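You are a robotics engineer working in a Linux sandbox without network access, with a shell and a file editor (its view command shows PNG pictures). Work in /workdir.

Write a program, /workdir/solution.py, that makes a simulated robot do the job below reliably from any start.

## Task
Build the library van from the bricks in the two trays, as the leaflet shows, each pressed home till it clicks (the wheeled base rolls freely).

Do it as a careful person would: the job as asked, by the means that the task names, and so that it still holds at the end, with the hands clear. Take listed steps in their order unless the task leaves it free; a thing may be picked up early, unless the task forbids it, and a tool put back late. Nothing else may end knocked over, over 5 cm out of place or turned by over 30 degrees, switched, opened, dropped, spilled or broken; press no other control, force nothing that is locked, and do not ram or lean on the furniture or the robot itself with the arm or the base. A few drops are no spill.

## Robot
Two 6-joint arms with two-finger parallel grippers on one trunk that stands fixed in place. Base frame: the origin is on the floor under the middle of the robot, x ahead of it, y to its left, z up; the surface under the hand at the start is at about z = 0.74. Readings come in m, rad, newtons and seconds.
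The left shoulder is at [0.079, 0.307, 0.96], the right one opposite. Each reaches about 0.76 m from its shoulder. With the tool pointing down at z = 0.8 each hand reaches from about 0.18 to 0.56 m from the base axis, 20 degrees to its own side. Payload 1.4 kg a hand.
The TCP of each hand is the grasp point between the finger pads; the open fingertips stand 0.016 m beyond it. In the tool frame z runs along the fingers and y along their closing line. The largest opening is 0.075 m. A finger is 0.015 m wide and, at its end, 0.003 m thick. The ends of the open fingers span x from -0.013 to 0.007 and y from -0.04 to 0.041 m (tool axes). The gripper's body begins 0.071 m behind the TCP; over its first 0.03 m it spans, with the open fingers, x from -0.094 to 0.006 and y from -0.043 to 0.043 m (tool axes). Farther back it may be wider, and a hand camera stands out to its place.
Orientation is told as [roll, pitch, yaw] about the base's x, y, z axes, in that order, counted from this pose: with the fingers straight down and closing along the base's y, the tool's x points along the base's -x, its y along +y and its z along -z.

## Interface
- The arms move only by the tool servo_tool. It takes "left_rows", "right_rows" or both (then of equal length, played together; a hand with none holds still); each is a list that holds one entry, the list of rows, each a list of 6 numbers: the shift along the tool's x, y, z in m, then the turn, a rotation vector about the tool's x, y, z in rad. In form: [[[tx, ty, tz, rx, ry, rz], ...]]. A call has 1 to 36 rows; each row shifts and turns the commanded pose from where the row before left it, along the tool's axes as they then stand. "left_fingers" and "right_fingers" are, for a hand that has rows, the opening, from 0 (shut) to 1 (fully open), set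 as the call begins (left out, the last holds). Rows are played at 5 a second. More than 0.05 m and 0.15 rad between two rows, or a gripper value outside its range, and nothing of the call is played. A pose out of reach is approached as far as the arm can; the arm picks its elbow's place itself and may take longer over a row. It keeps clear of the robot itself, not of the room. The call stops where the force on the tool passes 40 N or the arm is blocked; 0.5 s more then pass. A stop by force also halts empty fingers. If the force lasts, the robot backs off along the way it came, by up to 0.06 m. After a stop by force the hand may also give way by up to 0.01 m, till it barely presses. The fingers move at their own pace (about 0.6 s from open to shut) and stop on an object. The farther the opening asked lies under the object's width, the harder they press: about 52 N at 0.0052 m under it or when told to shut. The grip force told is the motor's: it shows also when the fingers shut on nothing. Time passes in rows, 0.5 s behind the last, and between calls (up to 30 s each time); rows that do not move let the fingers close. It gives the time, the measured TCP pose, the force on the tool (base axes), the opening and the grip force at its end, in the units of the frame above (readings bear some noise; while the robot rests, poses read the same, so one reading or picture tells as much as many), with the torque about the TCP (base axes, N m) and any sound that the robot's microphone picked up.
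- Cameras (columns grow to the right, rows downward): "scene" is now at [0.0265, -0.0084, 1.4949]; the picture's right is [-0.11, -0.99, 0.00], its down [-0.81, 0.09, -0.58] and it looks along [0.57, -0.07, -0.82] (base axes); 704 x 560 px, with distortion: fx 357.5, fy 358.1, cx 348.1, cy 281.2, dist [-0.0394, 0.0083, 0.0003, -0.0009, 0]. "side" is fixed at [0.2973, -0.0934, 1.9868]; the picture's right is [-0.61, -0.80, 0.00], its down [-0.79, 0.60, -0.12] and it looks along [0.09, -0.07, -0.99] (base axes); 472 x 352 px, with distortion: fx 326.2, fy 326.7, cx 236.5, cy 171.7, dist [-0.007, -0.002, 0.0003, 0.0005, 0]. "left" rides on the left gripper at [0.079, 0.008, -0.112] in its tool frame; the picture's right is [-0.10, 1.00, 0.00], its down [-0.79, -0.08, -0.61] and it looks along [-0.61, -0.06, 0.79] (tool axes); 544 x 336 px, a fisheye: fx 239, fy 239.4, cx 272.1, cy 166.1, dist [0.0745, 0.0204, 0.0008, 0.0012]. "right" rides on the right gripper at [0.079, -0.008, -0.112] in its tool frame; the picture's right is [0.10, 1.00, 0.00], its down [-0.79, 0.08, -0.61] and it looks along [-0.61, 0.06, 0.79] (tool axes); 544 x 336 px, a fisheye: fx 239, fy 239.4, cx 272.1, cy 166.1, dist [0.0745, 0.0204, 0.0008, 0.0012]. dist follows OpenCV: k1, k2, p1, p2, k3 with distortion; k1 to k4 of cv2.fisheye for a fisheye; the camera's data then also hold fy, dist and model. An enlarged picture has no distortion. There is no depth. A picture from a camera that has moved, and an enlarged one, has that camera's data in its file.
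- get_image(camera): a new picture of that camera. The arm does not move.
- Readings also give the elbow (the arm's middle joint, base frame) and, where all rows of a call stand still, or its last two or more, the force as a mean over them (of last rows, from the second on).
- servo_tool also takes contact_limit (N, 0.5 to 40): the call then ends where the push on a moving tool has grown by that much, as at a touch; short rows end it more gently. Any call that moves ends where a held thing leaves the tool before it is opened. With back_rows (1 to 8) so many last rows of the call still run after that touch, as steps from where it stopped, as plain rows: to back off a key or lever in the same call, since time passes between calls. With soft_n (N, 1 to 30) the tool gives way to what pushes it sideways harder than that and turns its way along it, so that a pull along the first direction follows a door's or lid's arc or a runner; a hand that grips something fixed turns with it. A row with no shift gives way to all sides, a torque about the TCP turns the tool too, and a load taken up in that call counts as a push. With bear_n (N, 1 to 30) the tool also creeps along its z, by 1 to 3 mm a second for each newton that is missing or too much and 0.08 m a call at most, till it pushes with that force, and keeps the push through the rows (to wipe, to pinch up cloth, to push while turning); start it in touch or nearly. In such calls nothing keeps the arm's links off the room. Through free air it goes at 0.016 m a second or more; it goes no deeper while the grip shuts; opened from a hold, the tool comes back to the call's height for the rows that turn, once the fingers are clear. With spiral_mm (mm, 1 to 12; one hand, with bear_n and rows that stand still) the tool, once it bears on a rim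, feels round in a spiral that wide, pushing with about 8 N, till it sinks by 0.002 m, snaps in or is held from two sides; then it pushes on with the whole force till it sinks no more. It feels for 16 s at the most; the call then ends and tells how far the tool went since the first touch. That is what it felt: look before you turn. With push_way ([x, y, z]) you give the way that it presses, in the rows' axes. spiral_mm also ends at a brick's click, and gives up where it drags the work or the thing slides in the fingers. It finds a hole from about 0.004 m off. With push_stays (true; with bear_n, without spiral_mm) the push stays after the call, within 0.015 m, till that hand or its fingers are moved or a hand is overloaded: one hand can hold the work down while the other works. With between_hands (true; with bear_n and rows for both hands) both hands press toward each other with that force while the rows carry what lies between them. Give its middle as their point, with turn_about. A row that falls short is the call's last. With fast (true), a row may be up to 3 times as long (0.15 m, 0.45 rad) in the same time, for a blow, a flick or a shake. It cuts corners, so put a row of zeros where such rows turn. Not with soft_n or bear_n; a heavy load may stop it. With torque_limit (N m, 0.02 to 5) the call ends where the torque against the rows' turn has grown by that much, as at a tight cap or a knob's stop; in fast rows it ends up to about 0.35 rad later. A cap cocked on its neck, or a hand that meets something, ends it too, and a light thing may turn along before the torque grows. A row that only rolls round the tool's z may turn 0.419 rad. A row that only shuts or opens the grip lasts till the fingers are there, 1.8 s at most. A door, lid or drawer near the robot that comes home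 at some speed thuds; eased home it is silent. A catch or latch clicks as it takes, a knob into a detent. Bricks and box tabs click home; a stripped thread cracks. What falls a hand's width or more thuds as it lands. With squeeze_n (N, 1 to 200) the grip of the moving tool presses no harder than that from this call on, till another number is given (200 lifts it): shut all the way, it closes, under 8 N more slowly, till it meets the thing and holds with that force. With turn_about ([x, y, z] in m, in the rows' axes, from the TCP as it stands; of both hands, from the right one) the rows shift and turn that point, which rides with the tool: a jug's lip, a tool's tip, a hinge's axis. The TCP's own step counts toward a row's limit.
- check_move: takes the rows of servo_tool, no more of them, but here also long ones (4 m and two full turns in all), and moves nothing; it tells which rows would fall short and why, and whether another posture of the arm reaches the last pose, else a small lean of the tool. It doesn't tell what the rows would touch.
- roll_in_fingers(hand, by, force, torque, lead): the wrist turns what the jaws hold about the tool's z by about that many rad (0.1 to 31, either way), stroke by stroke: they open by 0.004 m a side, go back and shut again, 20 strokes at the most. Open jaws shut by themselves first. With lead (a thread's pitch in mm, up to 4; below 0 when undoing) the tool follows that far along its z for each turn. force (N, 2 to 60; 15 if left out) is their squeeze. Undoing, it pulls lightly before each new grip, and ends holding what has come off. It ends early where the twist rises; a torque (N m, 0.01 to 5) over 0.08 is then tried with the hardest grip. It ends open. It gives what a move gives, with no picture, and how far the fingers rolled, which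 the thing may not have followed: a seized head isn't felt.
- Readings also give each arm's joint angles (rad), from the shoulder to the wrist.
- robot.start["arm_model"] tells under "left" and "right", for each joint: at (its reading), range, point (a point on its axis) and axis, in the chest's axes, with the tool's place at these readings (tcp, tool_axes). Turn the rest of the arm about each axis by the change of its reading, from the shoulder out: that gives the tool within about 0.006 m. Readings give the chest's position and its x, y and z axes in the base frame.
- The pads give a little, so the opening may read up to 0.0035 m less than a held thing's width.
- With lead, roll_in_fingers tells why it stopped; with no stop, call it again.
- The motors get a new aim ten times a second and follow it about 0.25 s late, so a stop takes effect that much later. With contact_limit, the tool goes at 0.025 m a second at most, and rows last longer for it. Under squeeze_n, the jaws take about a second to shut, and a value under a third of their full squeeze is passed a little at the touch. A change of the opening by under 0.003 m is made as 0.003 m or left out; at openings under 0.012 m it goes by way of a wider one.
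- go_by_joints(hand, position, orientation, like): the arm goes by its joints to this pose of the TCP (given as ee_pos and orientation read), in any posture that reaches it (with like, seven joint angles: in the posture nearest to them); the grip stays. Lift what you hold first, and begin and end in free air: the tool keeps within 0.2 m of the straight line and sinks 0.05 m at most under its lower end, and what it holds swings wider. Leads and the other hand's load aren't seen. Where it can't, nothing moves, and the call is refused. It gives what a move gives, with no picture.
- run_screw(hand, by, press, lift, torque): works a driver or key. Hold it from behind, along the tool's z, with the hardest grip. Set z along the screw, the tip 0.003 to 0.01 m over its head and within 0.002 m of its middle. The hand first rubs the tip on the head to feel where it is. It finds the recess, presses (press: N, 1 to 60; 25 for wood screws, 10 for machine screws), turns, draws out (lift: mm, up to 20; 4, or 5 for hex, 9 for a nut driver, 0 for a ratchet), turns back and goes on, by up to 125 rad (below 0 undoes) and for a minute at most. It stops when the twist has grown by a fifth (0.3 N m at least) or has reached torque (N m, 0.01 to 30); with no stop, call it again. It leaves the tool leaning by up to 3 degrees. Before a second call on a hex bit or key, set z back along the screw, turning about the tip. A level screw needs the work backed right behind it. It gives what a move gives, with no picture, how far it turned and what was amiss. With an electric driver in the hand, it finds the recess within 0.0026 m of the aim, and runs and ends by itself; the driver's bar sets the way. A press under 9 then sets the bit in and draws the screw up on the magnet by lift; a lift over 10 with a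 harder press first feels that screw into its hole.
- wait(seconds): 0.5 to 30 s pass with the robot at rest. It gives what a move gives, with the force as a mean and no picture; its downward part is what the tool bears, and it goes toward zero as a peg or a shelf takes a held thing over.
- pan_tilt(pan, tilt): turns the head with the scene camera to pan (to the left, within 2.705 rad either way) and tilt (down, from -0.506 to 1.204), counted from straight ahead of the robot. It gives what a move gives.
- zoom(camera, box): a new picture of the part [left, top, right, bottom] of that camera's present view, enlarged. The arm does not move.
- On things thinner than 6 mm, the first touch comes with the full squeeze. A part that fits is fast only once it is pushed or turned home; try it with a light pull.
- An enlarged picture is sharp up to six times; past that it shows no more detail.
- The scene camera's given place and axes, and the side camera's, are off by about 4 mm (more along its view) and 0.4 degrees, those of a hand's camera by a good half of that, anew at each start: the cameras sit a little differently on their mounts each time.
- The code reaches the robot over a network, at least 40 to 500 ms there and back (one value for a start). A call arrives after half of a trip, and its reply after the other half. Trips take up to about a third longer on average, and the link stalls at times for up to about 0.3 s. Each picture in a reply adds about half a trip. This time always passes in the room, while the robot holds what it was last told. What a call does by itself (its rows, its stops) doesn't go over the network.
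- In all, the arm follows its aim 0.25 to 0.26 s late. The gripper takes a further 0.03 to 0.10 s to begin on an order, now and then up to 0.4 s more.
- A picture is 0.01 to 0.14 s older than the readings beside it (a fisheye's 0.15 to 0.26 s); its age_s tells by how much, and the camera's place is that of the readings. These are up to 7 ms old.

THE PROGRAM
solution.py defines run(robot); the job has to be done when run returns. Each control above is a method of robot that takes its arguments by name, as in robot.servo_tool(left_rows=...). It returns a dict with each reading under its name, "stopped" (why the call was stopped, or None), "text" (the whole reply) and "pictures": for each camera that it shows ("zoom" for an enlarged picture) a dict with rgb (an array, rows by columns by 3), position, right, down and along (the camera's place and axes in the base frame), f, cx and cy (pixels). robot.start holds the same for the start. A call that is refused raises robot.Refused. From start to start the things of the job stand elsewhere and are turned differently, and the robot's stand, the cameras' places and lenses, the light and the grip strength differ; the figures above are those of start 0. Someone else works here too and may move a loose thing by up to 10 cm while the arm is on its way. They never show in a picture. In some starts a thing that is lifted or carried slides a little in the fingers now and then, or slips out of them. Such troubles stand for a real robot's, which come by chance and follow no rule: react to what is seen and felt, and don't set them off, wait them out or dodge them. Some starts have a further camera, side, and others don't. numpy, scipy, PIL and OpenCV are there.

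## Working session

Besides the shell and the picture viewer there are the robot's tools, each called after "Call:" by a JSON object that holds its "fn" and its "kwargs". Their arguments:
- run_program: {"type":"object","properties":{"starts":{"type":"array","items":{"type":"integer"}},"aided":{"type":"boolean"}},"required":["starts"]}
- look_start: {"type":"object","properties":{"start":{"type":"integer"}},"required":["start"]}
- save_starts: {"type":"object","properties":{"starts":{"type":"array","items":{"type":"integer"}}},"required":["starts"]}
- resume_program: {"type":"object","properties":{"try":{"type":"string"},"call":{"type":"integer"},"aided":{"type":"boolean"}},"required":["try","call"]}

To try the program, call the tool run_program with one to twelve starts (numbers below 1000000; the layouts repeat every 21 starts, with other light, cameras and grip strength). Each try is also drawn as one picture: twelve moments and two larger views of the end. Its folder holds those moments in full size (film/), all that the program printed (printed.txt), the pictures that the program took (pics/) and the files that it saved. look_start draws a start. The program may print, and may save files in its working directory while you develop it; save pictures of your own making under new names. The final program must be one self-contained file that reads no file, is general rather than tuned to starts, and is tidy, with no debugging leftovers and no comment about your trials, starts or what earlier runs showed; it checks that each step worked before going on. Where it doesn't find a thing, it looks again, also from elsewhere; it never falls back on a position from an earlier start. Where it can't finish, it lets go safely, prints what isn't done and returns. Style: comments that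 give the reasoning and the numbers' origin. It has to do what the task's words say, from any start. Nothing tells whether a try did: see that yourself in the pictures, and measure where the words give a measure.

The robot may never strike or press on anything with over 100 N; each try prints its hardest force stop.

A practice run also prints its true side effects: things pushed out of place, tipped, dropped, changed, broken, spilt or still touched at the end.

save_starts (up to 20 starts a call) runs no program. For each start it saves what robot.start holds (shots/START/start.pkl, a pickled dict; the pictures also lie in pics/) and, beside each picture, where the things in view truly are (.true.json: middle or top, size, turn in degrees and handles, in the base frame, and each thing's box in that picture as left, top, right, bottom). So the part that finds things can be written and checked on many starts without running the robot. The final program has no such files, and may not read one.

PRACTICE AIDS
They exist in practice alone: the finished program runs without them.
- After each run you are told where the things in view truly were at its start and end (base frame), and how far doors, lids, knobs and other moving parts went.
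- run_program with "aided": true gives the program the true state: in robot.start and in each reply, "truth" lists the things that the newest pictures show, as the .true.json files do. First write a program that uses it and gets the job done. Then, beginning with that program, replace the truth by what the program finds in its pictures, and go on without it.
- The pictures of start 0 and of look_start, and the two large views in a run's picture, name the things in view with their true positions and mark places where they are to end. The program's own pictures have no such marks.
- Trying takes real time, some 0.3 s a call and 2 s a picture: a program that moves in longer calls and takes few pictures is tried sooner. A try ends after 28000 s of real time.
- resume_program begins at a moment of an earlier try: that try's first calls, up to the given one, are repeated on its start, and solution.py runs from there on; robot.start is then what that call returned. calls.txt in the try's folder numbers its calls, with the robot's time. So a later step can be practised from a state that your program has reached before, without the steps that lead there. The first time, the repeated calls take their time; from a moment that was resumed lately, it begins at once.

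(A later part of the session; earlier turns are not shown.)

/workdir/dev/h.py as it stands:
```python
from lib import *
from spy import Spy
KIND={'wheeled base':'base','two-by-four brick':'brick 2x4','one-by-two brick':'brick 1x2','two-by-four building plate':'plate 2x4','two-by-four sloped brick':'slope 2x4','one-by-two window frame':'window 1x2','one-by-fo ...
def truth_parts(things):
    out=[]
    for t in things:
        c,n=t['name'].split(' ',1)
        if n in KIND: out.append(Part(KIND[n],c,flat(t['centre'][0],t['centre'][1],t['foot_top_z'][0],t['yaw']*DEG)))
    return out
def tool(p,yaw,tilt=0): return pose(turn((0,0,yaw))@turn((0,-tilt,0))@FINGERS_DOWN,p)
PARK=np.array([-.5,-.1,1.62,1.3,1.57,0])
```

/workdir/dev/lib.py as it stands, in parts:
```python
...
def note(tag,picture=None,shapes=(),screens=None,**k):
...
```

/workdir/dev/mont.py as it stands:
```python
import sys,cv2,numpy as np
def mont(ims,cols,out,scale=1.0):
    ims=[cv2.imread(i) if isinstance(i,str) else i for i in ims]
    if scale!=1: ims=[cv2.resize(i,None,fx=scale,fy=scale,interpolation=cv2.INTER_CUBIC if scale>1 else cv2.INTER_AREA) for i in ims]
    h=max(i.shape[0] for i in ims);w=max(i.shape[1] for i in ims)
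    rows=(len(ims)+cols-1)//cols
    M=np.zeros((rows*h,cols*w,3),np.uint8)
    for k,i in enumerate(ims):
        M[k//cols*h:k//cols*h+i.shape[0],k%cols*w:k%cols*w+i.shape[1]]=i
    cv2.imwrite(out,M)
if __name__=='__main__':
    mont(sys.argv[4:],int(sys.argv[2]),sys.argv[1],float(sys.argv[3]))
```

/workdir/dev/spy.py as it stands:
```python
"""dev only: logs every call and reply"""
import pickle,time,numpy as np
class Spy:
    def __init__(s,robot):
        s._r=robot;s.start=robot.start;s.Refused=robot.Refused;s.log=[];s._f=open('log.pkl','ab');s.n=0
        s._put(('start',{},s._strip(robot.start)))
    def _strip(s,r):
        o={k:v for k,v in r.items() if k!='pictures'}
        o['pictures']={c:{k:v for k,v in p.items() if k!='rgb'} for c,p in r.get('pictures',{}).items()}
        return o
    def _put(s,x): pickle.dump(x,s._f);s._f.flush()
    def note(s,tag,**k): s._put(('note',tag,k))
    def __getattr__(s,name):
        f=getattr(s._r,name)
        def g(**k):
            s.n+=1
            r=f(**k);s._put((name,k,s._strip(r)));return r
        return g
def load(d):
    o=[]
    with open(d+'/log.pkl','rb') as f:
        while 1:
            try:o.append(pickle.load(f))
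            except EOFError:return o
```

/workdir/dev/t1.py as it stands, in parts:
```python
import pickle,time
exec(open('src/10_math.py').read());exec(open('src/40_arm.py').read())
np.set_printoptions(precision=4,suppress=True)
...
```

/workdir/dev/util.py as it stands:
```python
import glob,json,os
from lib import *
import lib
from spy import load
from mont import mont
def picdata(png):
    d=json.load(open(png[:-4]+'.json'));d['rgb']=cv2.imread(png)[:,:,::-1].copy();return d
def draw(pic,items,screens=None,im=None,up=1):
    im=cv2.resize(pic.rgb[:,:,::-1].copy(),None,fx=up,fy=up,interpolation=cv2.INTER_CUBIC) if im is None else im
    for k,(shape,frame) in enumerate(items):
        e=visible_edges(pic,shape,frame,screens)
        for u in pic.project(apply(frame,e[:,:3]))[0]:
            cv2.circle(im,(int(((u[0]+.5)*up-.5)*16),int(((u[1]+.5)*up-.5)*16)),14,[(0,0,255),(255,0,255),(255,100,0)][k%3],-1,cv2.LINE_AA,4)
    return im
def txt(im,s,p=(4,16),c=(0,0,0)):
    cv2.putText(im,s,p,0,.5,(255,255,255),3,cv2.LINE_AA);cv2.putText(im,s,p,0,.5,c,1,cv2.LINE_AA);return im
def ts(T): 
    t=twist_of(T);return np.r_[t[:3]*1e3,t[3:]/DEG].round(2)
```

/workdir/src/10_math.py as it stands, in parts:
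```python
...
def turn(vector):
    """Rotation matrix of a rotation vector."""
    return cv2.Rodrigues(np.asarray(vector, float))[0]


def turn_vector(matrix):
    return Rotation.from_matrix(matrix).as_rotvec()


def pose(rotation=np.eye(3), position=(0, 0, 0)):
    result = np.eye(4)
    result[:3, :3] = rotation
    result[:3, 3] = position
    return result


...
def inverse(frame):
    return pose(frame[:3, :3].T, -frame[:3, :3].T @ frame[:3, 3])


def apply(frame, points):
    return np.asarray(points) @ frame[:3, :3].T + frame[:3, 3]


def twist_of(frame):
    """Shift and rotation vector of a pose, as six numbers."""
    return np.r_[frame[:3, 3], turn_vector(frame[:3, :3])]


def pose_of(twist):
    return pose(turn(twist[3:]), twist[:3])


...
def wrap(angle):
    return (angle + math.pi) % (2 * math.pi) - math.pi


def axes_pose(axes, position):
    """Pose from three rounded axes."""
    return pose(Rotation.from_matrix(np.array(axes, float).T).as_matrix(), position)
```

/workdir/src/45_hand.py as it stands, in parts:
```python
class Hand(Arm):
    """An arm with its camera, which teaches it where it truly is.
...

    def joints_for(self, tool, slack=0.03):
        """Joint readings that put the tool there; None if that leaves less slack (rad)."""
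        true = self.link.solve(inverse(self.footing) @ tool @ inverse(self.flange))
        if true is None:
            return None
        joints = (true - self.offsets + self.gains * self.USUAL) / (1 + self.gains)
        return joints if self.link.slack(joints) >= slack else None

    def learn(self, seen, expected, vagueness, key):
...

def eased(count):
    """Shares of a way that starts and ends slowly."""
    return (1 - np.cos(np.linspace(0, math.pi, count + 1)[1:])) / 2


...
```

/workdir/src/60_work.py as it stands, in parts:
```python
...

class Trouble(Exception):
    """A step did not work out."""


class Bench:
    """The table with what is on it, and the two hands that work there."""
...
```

View /workdir/dev/m2.png

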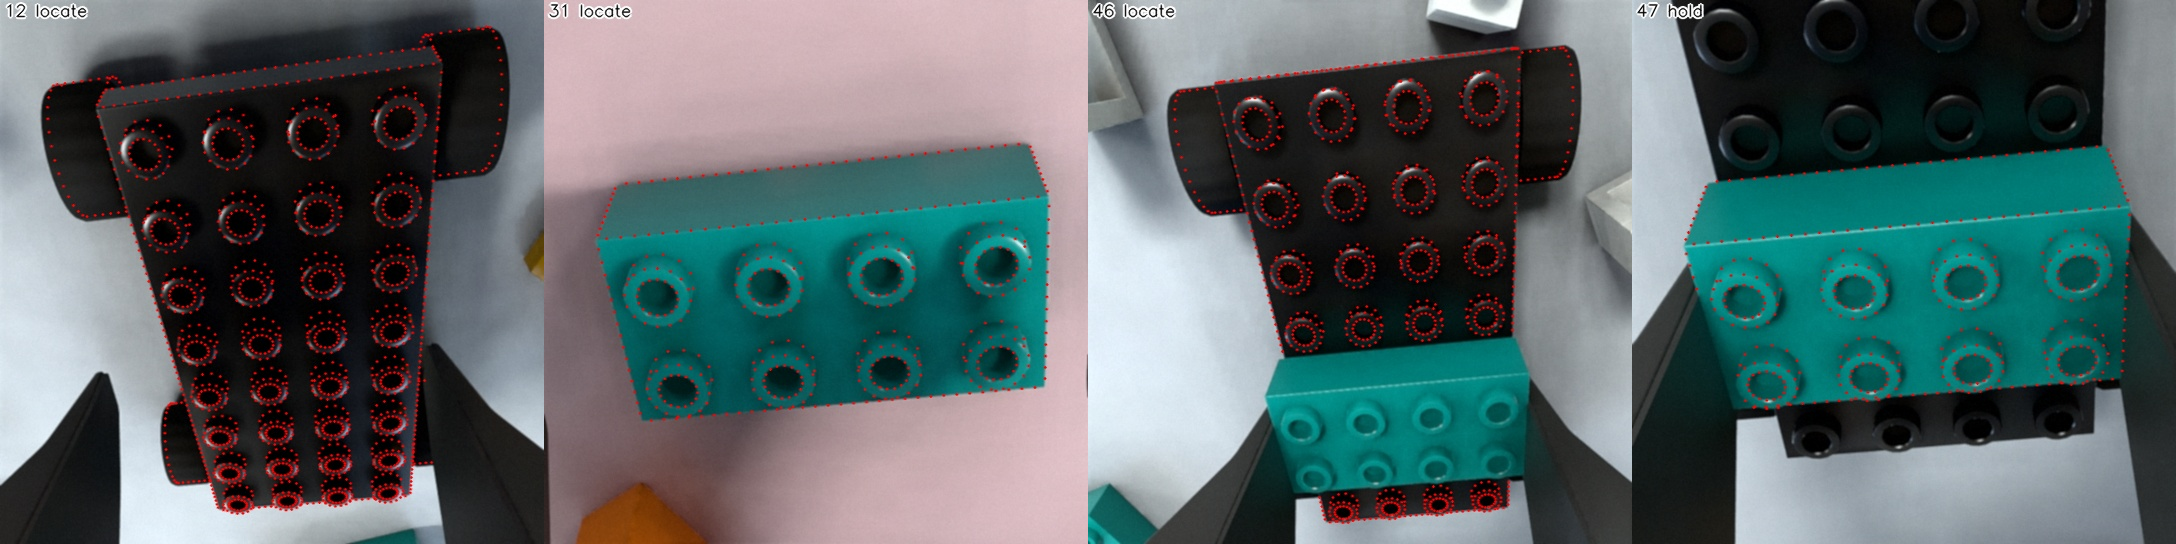

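```bash
cd /workdir && cp -r src dev/src_v1 && python - <<'EOF'
import re
s=open('src/10_math.py').read()
s=s.replace('''def turn_vector(matrix):''','''def turns(axis, angles):
    """Rotation matrices about one unit axis, for any array of angles."""
    cross, angles = np.cross(np.eye(3), axis), np.asarray(angles)[..., None, None]
    return np.eye(3) + np.sin(angles) * cross + (1 - np.cos(angles)) * (cross @ cross)


def turn_vector(matrix):''')
s=s.replace('''def axes_pose(''','''def unit(vector):
    return np.asarray(vector) / (np.linalg.norm(vector) + 1e-12)


def axes_pose(''')
open('src/10_math.py','w').write(s)
EOF
cat > src/40_arm.py <<'EOF'


# ---------------------------------------------------------------------------
# Arms
# ---------------------------------------------------------------------------

FINGERS_DOWN = np.diag([-1.0, 1.0, -1.0])
JOINTS = [0, 1, 3, 4, 5, 6]         # the third of the seven readings is no joint
SHOULDER, WRIST = 1, [3, 4, 5]      # among those six

# The joints' figures (rad) come from moving each one slowly to and fro.
PRE_SLIDING = 2.5e-3    # travel over which a joint's friction builds up
RUN_UP = 0.018          # travel after which it slides steadily, and so stops where it is meant to
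BACKLASH = np.array([3.7, 1.5, 0.3, 0.8, 2.0, 1.5]) * 1e-3      # half the play of each gear
# N m per rad, from how far the command has to lead for a given force.
STIFFNESS = np.array([80.0, 80.0, 80.0, 10.0, 10.0, 10.0])
STILL = [0.0] * 6


class Trouble(Exception):
    """A step did not work out."""


class Linkage:
    """Forward and inverse kinematics from the robot's arm model."""

    def __init__(self, start, hand):
        model = start["arm_model"][hand]
        chest = np.array(start["chest position"]).round(2)
        self.at = np.array(model["at"])[JOINTS]
        self.limits = np.array(model["range"])[JOINTS]
        self.points = np.array(model["point"])[JOINTS] + chest
        self.axes = np.array([unit(model["axis"][joint]) for joint in JOINTS])
        self.tool = axes_pose(model["tool_axes"], np.array(model["tcp"]) + chest)
        # The last two axes cross in the wrist point, which lies in the plane of
        # the three parallel joints.
        self.wrist = self.points[4] + self.axes[4] * (self.axes[4] @ (self.points[5] - self.points[4]))
        self.wrist_in_tool = apply(inverse(self.tool), self.wrist)
        self.outward = np.cross(self.axes[1], (0, 0, 1))
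        self.upper = self.in_plane(self.points[2] - self.points[1])
        self.fore = self.in_plane(self.points[3] - self.points[2])
        self.straight = self.at[2] - np.angle(self.fore / self.upper)

    def in_plane(self, vector):
        """A vector of the arm's plane as a complex number whose angle grows with the joints'."""
        return vector[..., 2] + 1j * (vector @ self.outward)

    def chain(self, joints):
        """The tool's pose, and each joint's axis and a point on it."""
        frame, axes, points = np.eye(4), [], []
        for axis, point, angle in zip(self.axes, self.points, joints - self.at):
            axes.append(frame[:3, :3] @ axis)
            points.append(apply(frame, point))
            rotation = turn(axis * angle)
            frame = frame @ pose(rotation, point - rotation @ point)
        return frame @ self.tool, np.array(axes), np.array(points)

    def forward(self, joints):
        return self.chain(joints)[0]

    def jacobian(self, joints, in_tool):
        """Speed of a point that rides on the tool (rows 0-2) and its turn (rows 3-5) per joint."""
        tool, axes, points = self.chain(joints)
        return np.vstack([np.cross(axes, apply(tool, in_tool) - points).T, axes.T])

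    def solve(self, tools):
        """Joint angles (elbow up, unlimited) for one pose or many; too far ones get a straight elbow."""
        origin, pitch_axis, rotations = self.points[0], self.axes[1], tools[..., :3, :3]
        wrist = rotations @ self.wrist_in_tool + tools[..., :3, 3] - origin
        swing = wrap(np.arctan2(wrist[..., 1], wrist[..., 0]) - math.atan2(self.outward[1], self.outward[0]))
        back = turns((0, 0, 1), -swing)
        change = back @ rotations @ self.tool[:3, :3].T
        roll_axis = change @ self.axes[5]
        sense = np.sign(np.cross(self.axes[4], self.axes[5]) @ pitch_axis)
        side = sense * (np.arcsin(np.clip(roll_axis @ pitch_axis, -1, 1)) - math.asin(self.axes[5] @ pitch_axis))
        sideways = turns(self.axes[4], side)
        pitch = np.angle(self.in_plane(roll_axis) / self.in_plane(sideways @ self.axes[5]))
        pitched = turns(pitch_axis, pitch)
        rolled = np.swapaxes(pitched @ sideways, -1, -2) @ change @ self.axes[4]
        roll = np.arctan2(rolled @ np.cross(self.axes[5], self.axes[4]), rolled @ self.axes[4])
        span = self.in_plane((back @ wrist[..., None])[..., 0] + origin - self.points[1]
                             + pitched @ (self.points[3] - self.wrist))
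        upper, fore = abs(self.upper), abs(self.fore)
        bend = np.arccos(np.clip((abs(span) ** 2 - upper ** 2 - fore ** 2) / (2 * upper * fore), -1, 1))
        shoulder = np.angle(span / (upper + fore * np.exp(1j * bend)) / self.upper)
        elbow = self.straight + bend - self.at[2]
        joints = self.at + np.stack([swing * self.axes[0][2], shoulder, elbow,
                                     pitch - shoulder - elbow, side, roll], -1)
        joints[..., [3, 5]] = wrap(joints[..., [3, 5]])
        return joints

    def slack(self, joints):
        """Distance (rad) from the nearest end of a joint's range or from the straight elbow."""
        ends = np.minimum(joints - self.limits[:, 0], self.limits[:, 1] - joints).min(-1)
        return np.minimum(ends, (joints[..., 2] - self.straight - 0.1) / 2)

    def reach(self, point):
        """Level distance from the shoulder's upright axis."""
        return np.linalg.norm((point - self.points[0])[..., :2], axis=-1)

    def dead_band(self, joints):
        """How far a command leads a sliding joint: its friction, which grows with its load, over its stiffness."""
        tool = self.forward(joints)
        slant = np.linalg.norm(tool[:2, 2])
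        return np.array([7.2, 4.5 + 44 * self.reach(tool[:3, 3]), 14 + 4 * slant,
                         11.5 + 9 * slant, 12.2, 10.3]) * 1e-3


class Arm:
    """One arm, driven joint by joint with the joints' friction and play allowed for."""

    def __init__(self, robot, hand):
        self.robot, self.name = robot, hand
        self.link = Linkage(robot.start, hand)
        self.motors = np.array(robot.start[hand + "_joint angles"])[JOINTS]
        self.play = np.zeros(6)             # motor minus link
        self.aim = self.motors              # the commanded joint angles, as far as they are known
        self.read(robot.start)

    @property
    def joints(self):
        return self.motors - self.play

    def read(self, reply):
        motors = np.array(reply[self.name + "_joint angles"])[JOINTS]
        self.play = np.clip(self.play + motors - self.motors, -BACKLASH, BACKLASH)
        self.motors, self.stopped = motors, reply.get("stopped")
        self.force = np.array(reply[self.name + "_contact_force"])
        self.opening = reply[self.name + "_grip_width"]
        self.clicked = "click" in str(reply.get("heard"))

    def rows_to(self, aims):
        """Rows that lead the command through these joint angles."""
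        rows, last = [], self.link.forward(self.aim)
        for aim in aims:
            step = twist_of(inverse(last) @ self.link.forward(aim))
            parts = math.ceil(max(np.linalg.norm(step[:3]) / 0.045, np.linalg.norm(step[3:]) / 0.135, 1e-6))
            for part in range(1, parts + 1):
                tool = self.link.forward(self.aim + (aim - self.aim) * part / parts)
                rows.append([float(x) for x in twist_of(inverse(last) @ tool)])
                last = tool
            self.aim = np.array(aim)
        return rows

    def command(self, aims, fingers=None):
        """Play these commands. A stop leaves the command near the arm, and is a Trouble."""
        rows = self.rows_to(aims)
        options = {} if fingers is None else {self.name + "_fingers": float(np.clip(fingers / FULL_OPENING, 0, 1))}
        for first in range(0, len(rows), 36):
            reply = self.robot.servo_tool(**{self.name + "_rows": [rows[first:first + 36]]}, **options)
            self.read(reply)
            if self.stopped:
                self.aim = self.motors
                note("STOPPED", why=self.stopped, text=reply["text"][:300])
                raise Trouble(f"the {self.name} arm was stopped: {self.stopped}")

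    def set_fingers(self, opening):
        self.command([self.aim] * 4, opening)

    def follow(self, path, fingers=None, free=True):
        """Go through these joint angles, each command ahead by the joint's play and dead band.

        At the end the commands fall back into the middle of their bands, where the joints stay put.
        """
        joints, play, lead = self.joints, self.play, self.aim - self.motors
        aims, run = [], np.zeros(6)
        for point in path:
            step, band = point - joints, self.link.dead_band(point)
            lead = np.clip(lead + step / PRE_SLIDING * band, -band, band)
            play = np.clip(play + step / PRE_SLIDING * 2 * BACKLASH, -BACKLASH, BACKLASH)
            run = np.where(step * run < 0, 0, run) + step
            joints = point
            aims.append(point + play + lead)
        self.command(aims + [aims[-1]] * HOLD[0] + [joints + play + lead * HOLD[1]], fingers)
        # Where a joint slid freely, its rest tells where the command truly was.
        slid = np.abs(run) > 0.7 * RUN_UP
        self.play = np.where(slid, play, self.play)
        miss = self.motors - (joints + play)
        if free:
            self.aim = self.aim + slid * miss * np.clip(np.abs(miss) / 0.012, 0.4, 1)
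        self.last = (np.sign(run) * slid, miss)

    def settle(self, goal, ways, fingers=None):
        """Bring joints to the goal with a run-up in the given ways (+1 or -1; 0 stays as it is)."""
        start = self.joints
        goal = np.where(ways == 0, start, goal)
        back = goal - ways * np.maximum(RUN_UP, (goal - start) * ways)
        self.follow(joint_path(start, back) + [back] + list(np.linspace(back, goal, 5)[1:]), fingers)


HOLD = [2, 0.0]


def eased(count):
    """Shares of a way that starts and ends slowly."""
    return (1 - np.cos(np.linspace(0, math.pi, count + 1)[1:])) / 2


def joint_path(start, *stations):
    path = []
    for goal in stations:
        path += [start + (goal - start) * t for t in eased(int(np.abs(goal - start).max() / 0.1) + 2)]
        start = goal
    return path
EOF
python - <<'EOF'
s=open('/workdir/src/45_hand.py').read()
s=s[:s.index('\n\ndef eased')]
s=s.replace('''    def joints_for(self, tool, slack=0.03):
        """Joint readings that put the tool there; None if that leaves less slack (rad)."""
        true = self.link.solve(inverse(self.footing) @ tool @ inverse(self.flange))
        if true is None:
            return None
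        joints = (true - self.offsets + self.gains * self.USUAL) / (1 + self.gains)
        return joints if self.link.slack(joints) >= slack else None
''','''    def joints_for(self, tools):
        """Joint readings that put the tool at this pose, or at each of these."""
        true = self.link.solve(inverse(self.footing) @ tools @ inverse(self.flange))
        return (true - self.offsets + self.gains * self.USUAL) / (1 + self.gains)

    def slack(self, tools):
        return self.link.slack(self.joints_for(tools))
''')
open('/workdir/src/45_hand.py','w').write(s)
s=open('/workdir/src/60_work.py').read()
s=s.replace('''class Trouble(Exception):
    """A step did not work out."""


''','')
open('/workdir/src/60_work.py','w').write(s)
EOF
cat > dev/t2.py <<'EOF'
import sys,pickle,time; sys.path.insert(0,'/workdir/dev')
from lib import *
s0=pickle.load(open('/workdir/shots/9/start.pkl','rb'))
for n in('left','right'):
    L=Linkage(s0,n);rng=np.random.default_rng(0);Q=np.array([0,.6,1.3,.9,1.57,0])+rng.uniform(-1,1,(500,6))*[1,.6,.6,.6,1,2]
    T=np.array([L.forward(q) for q in Q]);t=time.time();S=L.solve(T);print(abs(S-Q).max(0),time.time()-t,L.straight,L.limits.T,L.points[0],L.wrist_in_tool);t=time.time();L.solve(T[0]);print(time.time()-t)
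EOF
python dev/t2.py
cat > dev/e18.py <<'EOF'
import sys; sys.path.insert(0,'/workdir/dev')
from h import *
import lib,pickle
def run(robot):
    robot=Spy(robot);SPY[0]=robot
    H=[Hand(robot,n) for n in('left','right')];rng=np.random.default_rng(1);out=[]
    for h,sg in zip(H,(1,-1)):
        for r,az,yaw in((.35,.5,1.5),(.42,.6,0)):
            q=h.joints_for(tool((.06+r*np.cos(az),sg*(.3-r*np.sin(az)),.86),-sg*az+yaw))
            h.follow(joint_path(h.joints,q+(0,-.25,0,0,0,0),q))
            for mode in((2,0.),(2,1.),(4,.3)):
                HOLD[:]=mode
                for i in range(6):
                    w=(-1)**i*np.array([1,1,-1,-1,1,1]);h.settle(q+rng.uniform(-4e-3,4e-3,6),w);out.append((mode,'all',h.name,r,*h.last))
                h.command([h.motors]*2)
                for i in range(10):
                    w=(-1)**(i//5)*np.array([0,0,0,-1,1,1]);h.settle(q+rng.uniform(-4e-3,4e-3,6),w);out.append((mode,'wrist',h.name,r,*h.last))
        h.follow(joint_path(h.joints,PARK))
    pickle.dump(out,open('out.pkl','wb'))
EOF
cp dev/e18.py solution.py
```

```text
[0.    0.001 0.002 0.001 0.    0.   ] 0.001028299331665039 0.24029430508744598 [[-2.583 -1.536  0.035 -1.536  0.035 -2.059]
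 [ 3.019  2.059  3.054  1.536  3.107  2.059]] [0.06  0.3   0.919] [-0.044 -0.    -0.166]
0.00031828880310058594
[0.    0.    0.001 0.    0.    0.   ] 0.000911712646484375 0.24005104118416032 [[-2.583 -1.536  0.035 -1.536  0.035 -2.059]
 [ 3.019  2.059  3.054  1.536  3.107  2.059]] [ 0.06  -0.3    0.919] [-0.044  0.    -0.166]
0.0002892017364501953
```

Call:
{"fn": "run_program", "kwargs": {"starts": [0]}}

```text
start 0: the program ran to its end; ended at 637 s after 210 calls; force stops 0; side effects: none; picture: runs/020_start0/film.png
truly, at the start (base frame, m): black wheeled base middle [0.611, -0.098, 0.758], turned 94.0 degrees; teal two-by-four brick middle [0.582, -0.46, 0.758], turned 59.0 degrees; teal two-by-four brick middle [0.58, -0.373, 0.758], turned -9.0 degrees; teal two-by-four brick middle [0.625, 0.245, 0.758], turned -83.0 degrees; teal two-by-four sloped brick middle [0.401, -0.141, 0.752], turned 25.0 degrees; red one-by-two brick middle [0.523, 0.302, 0.758], turned -158.0 degrees; yellow one-by-two brick middle [0.516, 0.121, 0.758], turned 61.0 degrees; blue one-by-two brick middle [0.63, 0.037, 0.752], turned -172.0 degrees; green one-by-two brick middle [0.489, -0.436, 0.758], turned 102.0 degrees; purple one-by-two brick middle [0.352, -0.217, 0.752], turned -141.0 degrees; orange one-by-two brick middle [0.387, 0.195, 0.758], turned -40.0 degrees; white one-by-two window frame middle [0.425, 0.003, 0.761], turned 48.0 degrees; white one-by-two window frame middle [0.364, -0.58, 0.761], turned 34.0 degrees; white one-by-four window frame middle [0.526, -0.212, 0.761], turned 90.0 degrees; white one-by-four window frame middle [0.33, -0.471, 0.761], turned -45.0 degrees; teal two-by-four building plate middle [0.393, 0.423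, 0.745], turned 144.0 degrees
truly, at the end (base frame, m): black wheeled base middle [0.611, -0.098, 0.758], turned 94.0 degrees; teal two-by-four brick middle [0.582, -0.46, 0.758], turned 59.0 degrees; teal two-by-four brick middle [0.58, -0.373, 0.758], turned -9.0 degrees; teal two-by-four brick middle [0.625, 0.245, 0.758], turned -83.0 degrees; teal two-by-four sloped brick middle [0.401, -0.141, 0.752], turned 25.0 degrees; red one-by-two brick middle [0.523, 0.302, 0.758], turned -158.0 degrees; yellow one-by-two brick middle [0.516, 0.121, 0.758], turned 61.0 degrees; blue one-by-two brick middle [0.63, 0.037, 0.752], turned -172.0 degrees; green one-by-two brick middle [0.489, -0.436, 0.758], turned 102.0 degrees; purple one-by-two brick middle [0.352, -0.217, 0.752], turned -141.0 degrees; orange one-by-two brick middle [0.387, 0.195, 0.758], turned -40.0 degrees; white one-by-two window frame middle [0.425, 0.003, 0.761], turned 48.0 degrees; white one-by-two window frame middle [0.364, -0.58, 0.761], turned 34.0 degrees; white one-by-four window frame middle [0.526, -0.212, 0.761], turned 90.0 degrees; white one-by-four window frame middle [0.33, -0.471, 0.761], turned -45.0 degrees; teal two-by-four building plate middle [0.393, 0.423, 0.745], turned 144.0 degrees
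```

```bash
cd /workdir && cat > dev/a12.py <<'EOF'
import pickle,sys,numpy as np
np.set_printoptions(precision=1,suppress=True,linewidth=170)
o=pickle.load(open(sys.argv[1]+'/out.pkl','rb'))
for kind in sorted({x[1] for x in o}):
  for mode in sorted({x[0] for x in o}):
    for r in sorted({x[3] for x in o}):
        v=[x for x in o if x[0]==mode and x[1]==kind and x[3]==r]
        if not v: continue
        S=np.array([x[4] for x in v]);M=np.array([x[5] for x in v])*1e3
        print(kind,mode,r,'over',(S*M).mean(0),'rms',np.sqrt((M**2).mean(0)),'med',np.median(abs(M),0))
if len(sys.argv)>2:
  for x in o:
    if x[2]=='left' and x[3]==.35: print(x[0],x[1],x[4].astype(int),x[5]*1e3)
EOF
python dev/a12.py runs/020_start0 v
```

```text
all (2, 0.0) 0.35 over [-1.8 -1.1 -0.8 -1.2 -1.8 -1.7] rms [2.2 3.3 4.1 4.9 2.4 3.8] med [2.1 2.7 2.5 2.8 1.6 2.9]
all (2, 0.0) 0.42 over [-1.3 -1.7  3.4 -4.3 -1.5 -0.7] rms [1.9 3.9 6.3 5.3 2.8 2.2] med [0.9 2.9 4.8 5.6 2.4 1.1]
all (2, 1.0) 0.35 over [ 0.3  1.5  2.1 -1.1  0.9  0.7] rms [2.5 2.2 3.4 2.9 3.5 3.3] med [1.9 1.7 2.2 2.  2.6 2. ]
all (2, 1.0) 0.42 over [-0.2 -0.9  4.4  6.2  0.5  2.2] rms [1.7 3.5 6.3 9.1 2.5 3.2] med [1.3 1.9 4.4 7.9 2.4 2.9]
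all (4, 0.3) 0.35 over [-1.3 -0.9  0.  -0.3 -1.1 -1.1] rms [2.1 3.4 4.2 3.  2.4 3.5] med [1.8 1.3 2.7 2.  1.5 3.2]
all (4, 0.3) 0.42 over [-1.3 -0.8  3.3  1.   0.1  1.2] rms [2.2 2.4 5.  3.4 1.7 2.7] med [1.5 1.5 4.  2.9 0.7 2. ]
wrist (2, 0.0) 0.35 over [ 0.   0.   0.  -1.  -0.4 -1.4] rms [1.  0.  0.6 2.6 1.7 2.9] med [0.  0.  0.  1.9 0.8 1.1]
wrist (2, 0.0) 0.42 over [ 0.   0.   0.  -0.2 -0.7 -1.4] rms [1.  0.  0.4 3.6 1.9 2.8] med [0.  0.  0.  3.1 0.7 2.1]
wrist (2, 1.0) 0.35 over [ 0.   0.   0.  -0.7  0.1 -0.3] rms [0.  0.  0.  3.9 1.8 2.6] med [0.  0.  0.  2.6 1.2 1.9]
wrist (2, 1.0) 0.42 over [ 0.   0.   0.  -0.2  0.9 -0.5] rms [1.3 0.9 1.4 5.7 2.4 2.5] med [0.  0.  1.  4.  1.3 1.4]
wrist (4, 0.3) 0.35 over [ 0.   0.   0.  -0.5  0.2  0.5] rms [1.3 0.  0.  3.  1.3 2.5] med [0.5 0.  0.  2.  0.7 1.8]
wrist (4, 0.3) 0.42 over [ 0.   0.   0.   0.5 -0.2 -1.2] rms [0.9 0.5 0.8 3.5 1.8 2.5] med [0.  0.  0.  2.2 1.1 1.1]
(2, 0.0) all [ 1  1 -1 -1  1  1] [-1.1  4.4 -7.9  9.2 -2.4 -2.2]
(2, 0.0) all [-1 -1  1  1 -1 -1] [ 1.7  0.7  2.3 -8.   3.  -1.1]
(2, 0.0) all [ 1  1 -1 -1  1  1] [-1.7  1.7 -2.1  6.2 -1.  -2.1]
(2, 0.0) all [-1 -1  1  1 -1 -1] [ 3.7  3.9 -2.3 -3.   4.2  5.3]
(2, 0.0) all [ 1  1 -1 -1  1  1] [ 0.3 -2.8 -0.   0.6  0.8  2.4]
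(2, 0.0) all [-1 -1  1  1 -1 -1] [-0.8  5.  -3.3 -0.   1.2 -4.2]
(2, 0.0) wrist [ 0  0  0 -1  1  1] [ 2.   0.   0.   0.3 -3.1  0.3]
(2, 0.0) wrist [ 0  0  0 -1  1  1] [ 0.   0.   0.   1.7 -2.  -2.9]
(2, 0.0) wrist [ 0  0  0 -1  1  1] [ 1.   0.   0.  -3.5  0.5  0.7]
(2, 0.0) wrist [ 0  0  0 -1  1  1] [ 0.   0.   0.   2.9  2.1 -0.6]
(2, 0.0) wrist [ 0  0  0 -1  1  1] [ 0.   0.   0.   2.   0.4 -1.1]
(2, 0.0) wrist [ 0  0  0  1 -1 -1] [ 0.   0.   0.  -1.5  0.9  0.3]
(2, 0.0) wrist [ 0  0  0  1 -1 -1] [ 0.   0.   0.  -1.   0.7  5.8]
(2, 0.0) wrist [ 0  0  0  1 -1 -1] [-1.   0.   0.   1.2 -2.1 -2.5]
(2, 0.0) wrist [ 0  0  0  1 -1 -1] [ 0.   0.   0.  -0.1  3.1  0.6]
(2, 0.0) wrist [ 0  0  0  1 -1 -1] [ 0.   0.   0.  -2.9 -0.  -0.2]
(2, 1.0) all [ 1  1 -1 -1  1  1] [ 2.1  1.9 -5.8  4.   1.8 -2.3]
(2, 1.0) all [-1 -1  1  1 -1 -1] [-5.6 -4.1  6.2  1.5 -3.3 -5.4]
(2, 1.0) all [ 1  1 -1 -1  1  1] [ 3.   1.  -4.8 -1.8  7.   6.1]
(2, 1.0) all [-1 -1  1  1 -1 -1] [-2.2 -4.1  3.7 -2.2 -4.2 -4.5]
(2, 1.0) all [ 1  1 -1 -1  1  1] [-3.7  1.3 -3.5  4.9 -5.5 -2.8]
(2, 1.0) all [-1 -1  1  1 -1 -1] [ 2.5 -0.7  1.4 -1.3  3.6 -1.5]
(2, 1.0) wrist [ 0  0  0 -1  1  1] [ 0.   0.   0.   5.7 -0.7 -0.2]
(2, 1.0) wrist [ 0  0  0 -1  1  1] [ 0.   0.   0.  -6.1  2.4 -0.9]
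(2, 1.0) wrist [ 0  0  0 -1  1  1] [ 0.   0.   0.  -1.4  0.9  4. ]
(2, 1.0) wrist [ 0  0  0 -1  1  1] [ 0.   0.   0.   1.  -3.9  1.3]
(2, 1.0) wrist [ 0  0  0 -1  1  1] [ 0.   0.   0.   8.1  2.  -0.6]
(2, 1.0) wrist [ 0  0  0  1 -1 -1] [ 0.   0.   0.  -1.3 -1.1  2.6]
(2, 1.0) wrist [ 0  0  0  1 -1 -1] [ 0.   0.   0.  -3.7 -1.1  0.1]
(2, 1.0) wrist [ 0  0  0  1 -1 -1] [ 0.   0.   0.  -4.8  0.3 -3.1]
(2, 1.0) wrist [ 0  0  0  1 -1 -1] [ 0.   0.   0.  -1.   1.9 -1.3]
(2, 1.0) wrist [ 0  0  0  1 -1 -1] [ 0.   0.   0.   6.3  1.6 -1.9]
(4, 0.3) all [ 1  1 -1 -1  1  1] [-2.  -1.1 -2.9 -0.8 -2.9 -3.7]
(4, 0.3) all [-1 -1  1  1 -1 -1] [-1.7  2.2 -0.8 -1.9  1.7 -1.7]
(4, 0.3) all [ 1  1 -1 -1  1  1] [ 1.1 -0.9 -2.5  2.5  0.8  3.1]
(4, 0.3) all [-1 -1  1  1 -1 -1] [ 0.7  3.3 -4.6  2.   3.8  3.3]
(4, 0.3) all [ 1  1 -1 -1  1  1] [-1.3 -0.5  0.9 -3.8 -4.2 -2.5]
(4, 0.3) all [-1 -1  1  1 -1 -1] [ 2.1 -1.1  4.5 -1.5 -0.1 -1.9]
(4, 0.3) wrist [ 0  0  0 -1  1  1] [0.  0.  0.  1.5 1.5 2.5]
(4, 0.3) wrist [ 0  0  0 -1  1  1] [ 0.   0.   0.  -1.  -2.4 -0. ]
(4, 0.3) wrist [ 0  0  0 -1  1  1] [1. 0. 0. 7. 3. 5.]
(4, 0.3) wrist [ 0  0  0 -1  1  1] [ 2.   0.   0.   0.6  2.2 -0.1]
(4, 0.3) wrist [ 0  0  0 -1  1  1] [ 0.   0.   0.  -4.3 -2.1 -0.5]
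(4, 0.3) wrist [ 0  0  0  1 -1 -1] [ 0.   0.   0.  -2.9 -0.5 -1. ]
(4, 0.3) wrist [ 0  0  0  1 -1 -1] [-2.   0.   0.   5.5  0.  -5.5]
(4, 0.3) wrist [ 0  0  0  1 -1 -1] [-1.   0.   0.   1.2 -1.3 -1.5]
(4, 0.3) wrist [ 0  0  0  1 -1 -1] [-2.   0.   0.  -1.7  0.3  2.4]
(4, 0.3) wrist [ 0  0  0  1 -1 -1] [ 0.   0.   0.   1.7 -0.2  0.8]
```

```bash
cd /workdir && cat > dev/e19.py <<'EOF'
import sys; sys.path.insert(0,'/workdir/dev')
from h import *
import lib,pickle
def run(robot):
    robot=Spy(robot);SPY[0]=robot
    H=[Hand(robot,n) for n in('left','right')];rng=np.random.default_rng(1);out=[]
    def both(A):
        R=[h.rows_to(a) for h,a in zip(H,A)];n=max(map(len,R));R=[r+[STILL]*(n-len(r)) for r in R]
        r=robot.servo_tool(left_rows=[R[0]],right_rows=[R[1]])
        for h in H: h.read(r)
    for h,sg,yaw in zip(H,(1,-1),(1.5,0)):
        r,az=.37,.3
        q=h.joints_for(tool((.06+r*np.cos(az),sg*(.3-r*np.sin(az)),.86),-sg*az+yaw))
        h.follow(joint_path(h.joints,q+(0,-.25,0,0,0,0),q))
        h.settle(q,np.ones(6));h.settle(q,-np.ones(6))
    C=[h.aim.copy() for h in H];W=np.array([0,0,0,1,1,1]);D=.013
    for name,up,n,hold,jit in(('base',.018,4,2,0),('jit',.018,4,2,1),('slow',.018,12,2,1),('step',.018,1,4,1),('long',.04,4,3,1),('short',.007,3,2,1),('longhold',.018,4,12,1)):
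        for i in range(14):
            A=[];d=rng.uniform(-4e-3,4e-3,6)*W*jit
            for c in C:
                g=c+d;b=g-W*(up+D);A.append([b,b,b]+list(np.linspace(g-W*(up-D),g+W*D,n+1)[1:])+[g+W*D]*hold+[g])
            both(A)
            out.append((name,[(c+d-h.motors)[3:]*1e3 for c,h in zip(C,H)],d[3:]*1e3))
    for name in dict.fromkeys(o[0] for o in out):
        v=np.array([o[1] for o in out if o[0]==name])[1:]
        note(name,mean=v.mean(0).round(1),sd=v.std(0).round(1))
    pickle.dump(out,open('out.pkl','wb'))
EOF
cp dev/e19.py solution.py
```

```text
(no output)
```

Call:
{"fn": "run_program", "kwargs": {"starts": [0]}}

```text
start 0: the program ran to its end; ended at 356 s after 104 calls; force stops 0; side effects: none; picture: runs/021_start0/film.png
truly, at the start (base frame, m): black wheeled base middle [0.611, -0.098, 0.758], turned 94.0 degrees; teal two-by-four brick middle [0.582, -0.46, 0.758], turned 59.0 degrees; teal two-by-four brick middle [0.58, -0.373, 0.758], turned -9.0 degrees; teal two-by-four brick middle [0.625, 0.245, 0.758], turned -83.0 degrees; teal two-by-four sloped brick middle [0.401, -0.141, 0.752], turned 25.0 degrees; red one-by-two brick middle [0.523, 0.302, 0.758], turned -158.0 degrees; yellow one-by-two brick middle [0.516, 0.121, 0.758], turned 61.0 degrees; blue one-by-two brick middle [0.63, 0.037, 0.752], turned -172.0 degrees; green one-by-two brick middle [0.489, -0.436, 0.758], turned 102.0 degrees; purple one-by-two brick middle [0.352, -0.217, 0.752], turned -141.0 degrees; orange one-by-two brick middle [0.387, 0.195, 0.758], turned -40.0 degrees; white one-by-two window frame middle [0.425, 0.003, 0.761], turned 48.0 degrees; white one-by-two window frame middle [0.364, -0.58, 0.761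], turned 34.0 degrees; white one-by-four window frame middle [0.526, -0.212, 0.761], turned 90.0 degrees; white one-by-four window frame middle [0.33, -0.471, 0.761], turned -45.0 degrees; teal two-by-four building plate middle [0.393, 0.423, 0.745], turned 144.0 degrees
truly, at the end (base frame, m): black wheeled base middle [0.611, -0.098, 0.758], turned 94.0 degrees; teal two-by-four brick middle [0.582, -0.46, 0.758], turned 59.0 degrees; teal two-by-four brick middle [0.58, -0.373, 0.758], turned -9.0 degrees; teal two-by-four brick middle [0.625, 0.245, 0.758], turned -83.0 degrees; teal two-by-four sloped brick middle [0.401, -0.141, 0.752], turned 25.0 degrees; red one-by-two brick middle [0.523, 0.302, 0.758], turned -158.0 degrees; yellow one-by-two brick middle [0.516, 0.121, 0.758], turned 61.0 degrees; blue one-by-two brick middle [0.63, 0.037, 0.752], turned -172.0 degrees; green one-by-two brick middle [0.489, -0.436, 0.758], turned 102.0 degrees; purple one-by-two brick middle [0.352, -0.217, 0.752], turned -141.0 degrees; orange one-by-two brick middle [0.387, 0.195, 0.758], turned -40.0 degrees; white one-by-two window frame middle [0.425, 0.003, 0.761], turned 48.0 degrees; white one-by-two window frame middle [0.364, -0.58, 0.761], turned 34.0 degrees; white one-by-four window frame middle [0.526, -0.212, 0.761], turned 90.0 degrees; white one-by-four window frame middle [0.33, -0.471, 0.761], turned -45.0 degrees; teal two-by-four building plate middle [0.393, 0.423, 0.745], turned 144.0 degrees
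```

```bash
cd /workdir && cat runs/021_start0/notes.txt; python -c "
import pickle,numpy as np
np.set_printoptions(precision=1,suppress=True,linewidth=200)
o=pickle.load(open('runs/021_start0/out.pkl','rb'))
for n in dict.fromkeys(x[0] for x in o):
    v=[x for x in o if x[0]==n]
    print(n,'d3',np.array([x[2][0] for x in v]));print('  L',np.array([x[1][0][0] for x in v]));print('  R',np.array([x[1][1][0] for x in v]))
"
```

```text
104 base mean=[5.3 1.6 -6.4 -4.9 1.6 1.6] sd=[4.5 2.3 2.1 2.8 1.7 1.3]
104 jit mean=[14.2 -0.4 -16.2 -9.1 1.1 2.6] sd=[2.6 2.1 2.5 2.2 1 1.7]
104 slow mean=[25.7 -1.9 -19.9 -23.1 -4.6 -0.4] sd=[5.6 1.6 1.6 5.3 3.3 3]
104 step mean=[32.3 -3.6 -23.3 -32.5 -9.1 -1.7] sd=[3 1.5 2.7 2.8 1.6 1.5]
104 long mean=[30.6 -2.1 -25 -38.2 -9.2 -2.5] sd=[3 1.1 2.2 3.5 1.8 2.4]
104 short mean=[23.4 -1.1 -23.3 -42.5 -8 -0] sd=[3.3 1.5 1.8 2.8 1.8 2.2]
104 longhold mean=[25.7 -4.7 -27.5 -40.6 -9.4 2] sd=[3 2.3 3.2 2.6 1.2 1.8]
base d3 [ 0. -0. -0. -0. -0.  0. -0.  0.  0.  0.  0.  0. -0. -0.]
  L [-2.5  4.5 -2.5 -0.5  4.5  2.5  2.5  6.5  4.5  4.5 11.5 13.5  6.5 11.5]
  R [  2.2   1.2  -2.8  -2.8  -3.8  -5.8  -3.8  -3.8  -3.8  -7.8  -5.8  -5.8  -7.8 -10.8]
jit d3 [-2.7 -4.   1.8 -1.3 -3.4 -0.6 -1.1 -1.5  2.1 -0.1  2.2  2.8  2.7 -1.5]
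  L [ 6.8 14.5 11.3 13.2 15.  12.8  8.4 15.  16.5 16.4 15.6 12.2 19.2 14.9]
  R [ -8.5  -6.7  -8.   -5.  -11.2  -8.4  -8.9 -14.3 -10.7  -9.9  -8.6 -10.   -7.   -9.3]
slow d3 [-1.1 -0.1  3.2  0.8 -0.4 -0.9 -1.7  2.2  0.6  1.7  0.3  2.8  0.8  1.2]
  L [20.3 16.4 22.7 22.3 21.  25.6 24.8 21.6 26.  30.2 21.7 31.2 36.2 34.7]
  R [-13.9 -16.8 -13.5 -18.9 -22.2 -18.7 -23.5 -22.6 -24.2 -23.  -26.5 -26.  -30.  -34.6]
step d3 [-0.9  3.1  3.7  3.  -3.1  2.5 -3.8  2.  -0.  -3.6  3.6 -2.9 -3.6 -1.9]
  L [34.5 29.5 32.2 33.4 34.4 27.9 29.6 30.5 28.4 31.9 32.  36.6 35.8 37.6]
  R [-32.7 -30.7 -28.1 -35.8 -31.9 -33.3 -27.6 -31.7 -33.8 -37.3 -30.2 -33.7 -32.4 -35.6]
long d3 [ 2.7  0.2  3.3  1.   2.5  1.1 -0.6  3.6  0.9  3.9 -1.7 -2.3 -2.6  1.8]
  L [40.1 32.6 29.8 33.4 29.  33.5 32.9 32.  33.4 22.4 31.7 30.2 29.8 27.3]
  R [-33.1 -31.6 -37.5 -34.8 -36.3 -36.7 -43.4 -42.2 -32.9 -38.9 -39.5 -43.  -40.4 -39. ]
short d3 [ 1.7 -2.7  0.5  0.4  3.3  2.1 -2.7  1.7 -1.8 -3.2 -3.8  0.3  3.4 -3.8]
  L [25.1 25.7 29.  25.9 22.8 25.5 20.8 20.2 17.6 23.2 21.6 23.7 19.9 28.7]
  R [-43.1 -45.5 -42.3 -47.3 -39.4 -42.7 -38.5 -43.1 -46.6 -41.  -37.6 -42.5 -44.3 -41.6]
longhold d3 [ 2.  -1.4 -0.1 -0.5  0.9  3.9  1.4 -3.2  1.1 -3.4  0.3  0.  -1.1  3.8]
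  L [23.4 24.  25.3 22.9 24.3 23.4 20.9 23.2 26.5 27.  30.8 25.5 31.3 29.3]
  R [-38.8 -42.2 -38.9 -38.3 -39.9 -40.8 -39.4 -39.  -43.7 -39.2 -40.4 -38.7 -38.9 -47.9]
```

```bash
cd /workdir && sed -n 8,10p runs/021_start0/calls.txt | cut -c1-600; cat > dev/a13.py <<'EOF'
import sys; sys.path.insert(0,'/workdir/dev')
from util import *
np.set_printoptions(precision=1)
L=load(sys.argv[1]);st=L[0][2]
print(L[9][2]['text'][:1500])
for h in('left','right'):
    K=Linkage(st,h)
    for dp,dr in((9,9),(4,4),(4,3),(3,3),(5,5)):
        T=K.forward(np.array(st[h+'_joint angles'])[JOINTS]);E=[]
        for name,k,r in L[1:]:
            if name!='servo_tool' or h+'_rows' not in k: continue
            for row in k[h+'_rows'][0]: T=T@pose_of(np.r_[np.round(row[:3],dp),np.round(row[3:],dr)])
            E.append((K.solve(T)-np.array(r[h+'_joint angles'])[JOINTS])*1e3)
        E=np.array(E)[5:];print(h,dp,dr,'sd',E.std(0),'end',E[-1],'diff sd',np.diff(E,axis=0).std(0)/2**.5)
    M=np.array([r[h+'_joint angles'] for n,k,r in L[8:] if n=='servo_tool'])[:,JOINTS];print((M[::10]-M[0])*1e3)
EOF
python dev/a13.py runs/021_start0
```

```text
8 27.3 s servo_tool
9 30.2 s servo_tool
10 33.2 s servo_tool
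time: 30.2
left_ee_pos: [0.4113, 0.1898, 0.8587]
left_orientation: [0.007, 0.002, 1.204]
left_contact_force: [-0.3, 0.3, -0.7]
left_torque: [0.0, 0.0, 0.01]
left_grip_width: 0.075
left_grasp_force: 0.2
left_joint angles: [0.185, 0.48, 0.0, 1.719, 0.951, 1.571, 1.391]
left_elbow: [0.1991, 0.274, 1.194]
right_ee_pos: [0.4131, -0.1903, 0.8602]
right_orientation: [0.003, 0.0, 0.302]
right_contact_force: [1.9, 1.1, -0.9]
right_torque: [0.02, 0.02, 0.03]
right_grip_width: 0.075
right_grasp_force: 0.1
right_joint angles: [0.3, 0.616, 0.0, 1.496, 1.03, 1.567, -0.002]
right_elbow: [0.2251, -0.2492, 1.1749]
left joints allow a turn about the tool's z of: [3.665, -0.524]
right joints allow a turn about the tool's z of: [2.094, -2.094]
chest position: [-0.0001, 0.0, 0.9601]
chest axes: [[1.0, 0.0, 0.0], [0.0, 1.0, 0.0], [0.0, 0.0, 1.0]]
head pan, tilt: [-0.115, 0.956]
left 9 9 sd [1.1 9.7 6.8 9.5 2.6 6.7] end [-10.4 -30.4  10.1  30.9  -9.2 -36.4] diff sd [0.5 0.6 0.5 2.9 1.8 1.9]
left 4 4 sd [1.4 7.8 5.7 3.  3.  5.3] end [  2.7  16.4 -10.4   0.6 -11.5 -20.4] diff sd [0.5 0.7 0.6 2.8 1.8 1.9]
left 4 3 sd [ 5.8 32.5 44.2 37.2  8.3 34.6] end [  28.8   60.5  -85.1   66.5   40.5 -106.6] diff sd [0.7 1.4 1.8 3.3 2.  2.1]
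left 3 3 sd [ 63.3 119.7 184.8  92.4   7.7  30.6] end [ 145.4  281.7 -405.5  171.2   36.3   10. ] diff sd [2.1 4.1 7.1 5.  2.  2.6]
left 5 5 sd [ 1.   9.2  6.2 10.2  2.6  6.5] end [ -9.6 -28.1   6.1  32.6  -9.1 -35.7] diff sd [0.5 0.6 0.5 2.9 1.8 1.9]
[[  0.   0.   0.   0.   0.   0.]
 [  2.   0.   2.  -9.  -7.   6.]
 [  3.   0.   2. -12.  -2.  12.]
 [  3.   0.   2. -17.   3.  18.]
 [  2.  16.   0. -29.   0.  11.]
 [  3.  17.   0. -31.   0.  23.]
 [  3.  17.   0. -28.   0.  23.]
 [  3.  21. -10. -24.  -4.  16.]
 [  3.  21. -15. -19.  -2.  23.]
 [  5.  23. -15. -22.   5.  28.]]
right 9 9 sd [ 5.3  3.3  1.  14.2  4.8  2.7] end [ 14.8   3.7  -2.5 -45.6  -9.6   3.4] diff sd [0.4 0.7 0.7 2.5 1.7 1.8]
right 4 4 sd [ 1.6 13.4  9.1  7.5  5.3  6.9] end [ -8.9 -38.8  26.  -28.8 -11.1 -16.3] diff sd [0.4 0.8 0.8 2.5 1.7 1.9]
right 4 3 sd [11.4 41.  49.3 49.  17.5 25.4] end [  40.5 -148.7  185.  -194.5   75.8  -89.1] diff sd [0.5 1.3 1.6 2.8 2.  2. ]
right 3 3 sd [ 61.2 117.8 102.4  80.2  21.6  27.7] end [ 159.2  281.4 -148.2 -280.4   88.9   29.5] diff sd [1.8 3.9 6.2 3.4 2.  2.2]
right 5 5 sd [ 5.4  3.1  1.3 13.7  4.9  2.7] end [ 15.4   3.7  -3.2 -44.8  -9.9   4.3] diff sd [0.4 0.7 0.7 2.5 1.7 1.8]
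[[  0.   0.   0.   0.   0.   0.]
 [  0.   0.   0.   7.   0.  -1.]
 [ -2.   0.   0.  14.   0.  -1.]
 [ -7.   0.   0.  21.   6.   4.]
 [ -9.  -2.   2.  37.  11.   0.]
 [-10.  -2.   2.  35.  11.   4.]
 [-12.  -2.   0.  39.  11.   5.]
 [-12.  -2.   0.  44.   7.   2.]
 [-12.  -7.   2.  44.   9.   4.]
 [-16.  -9.   2.  37.  16.   4.]]
```

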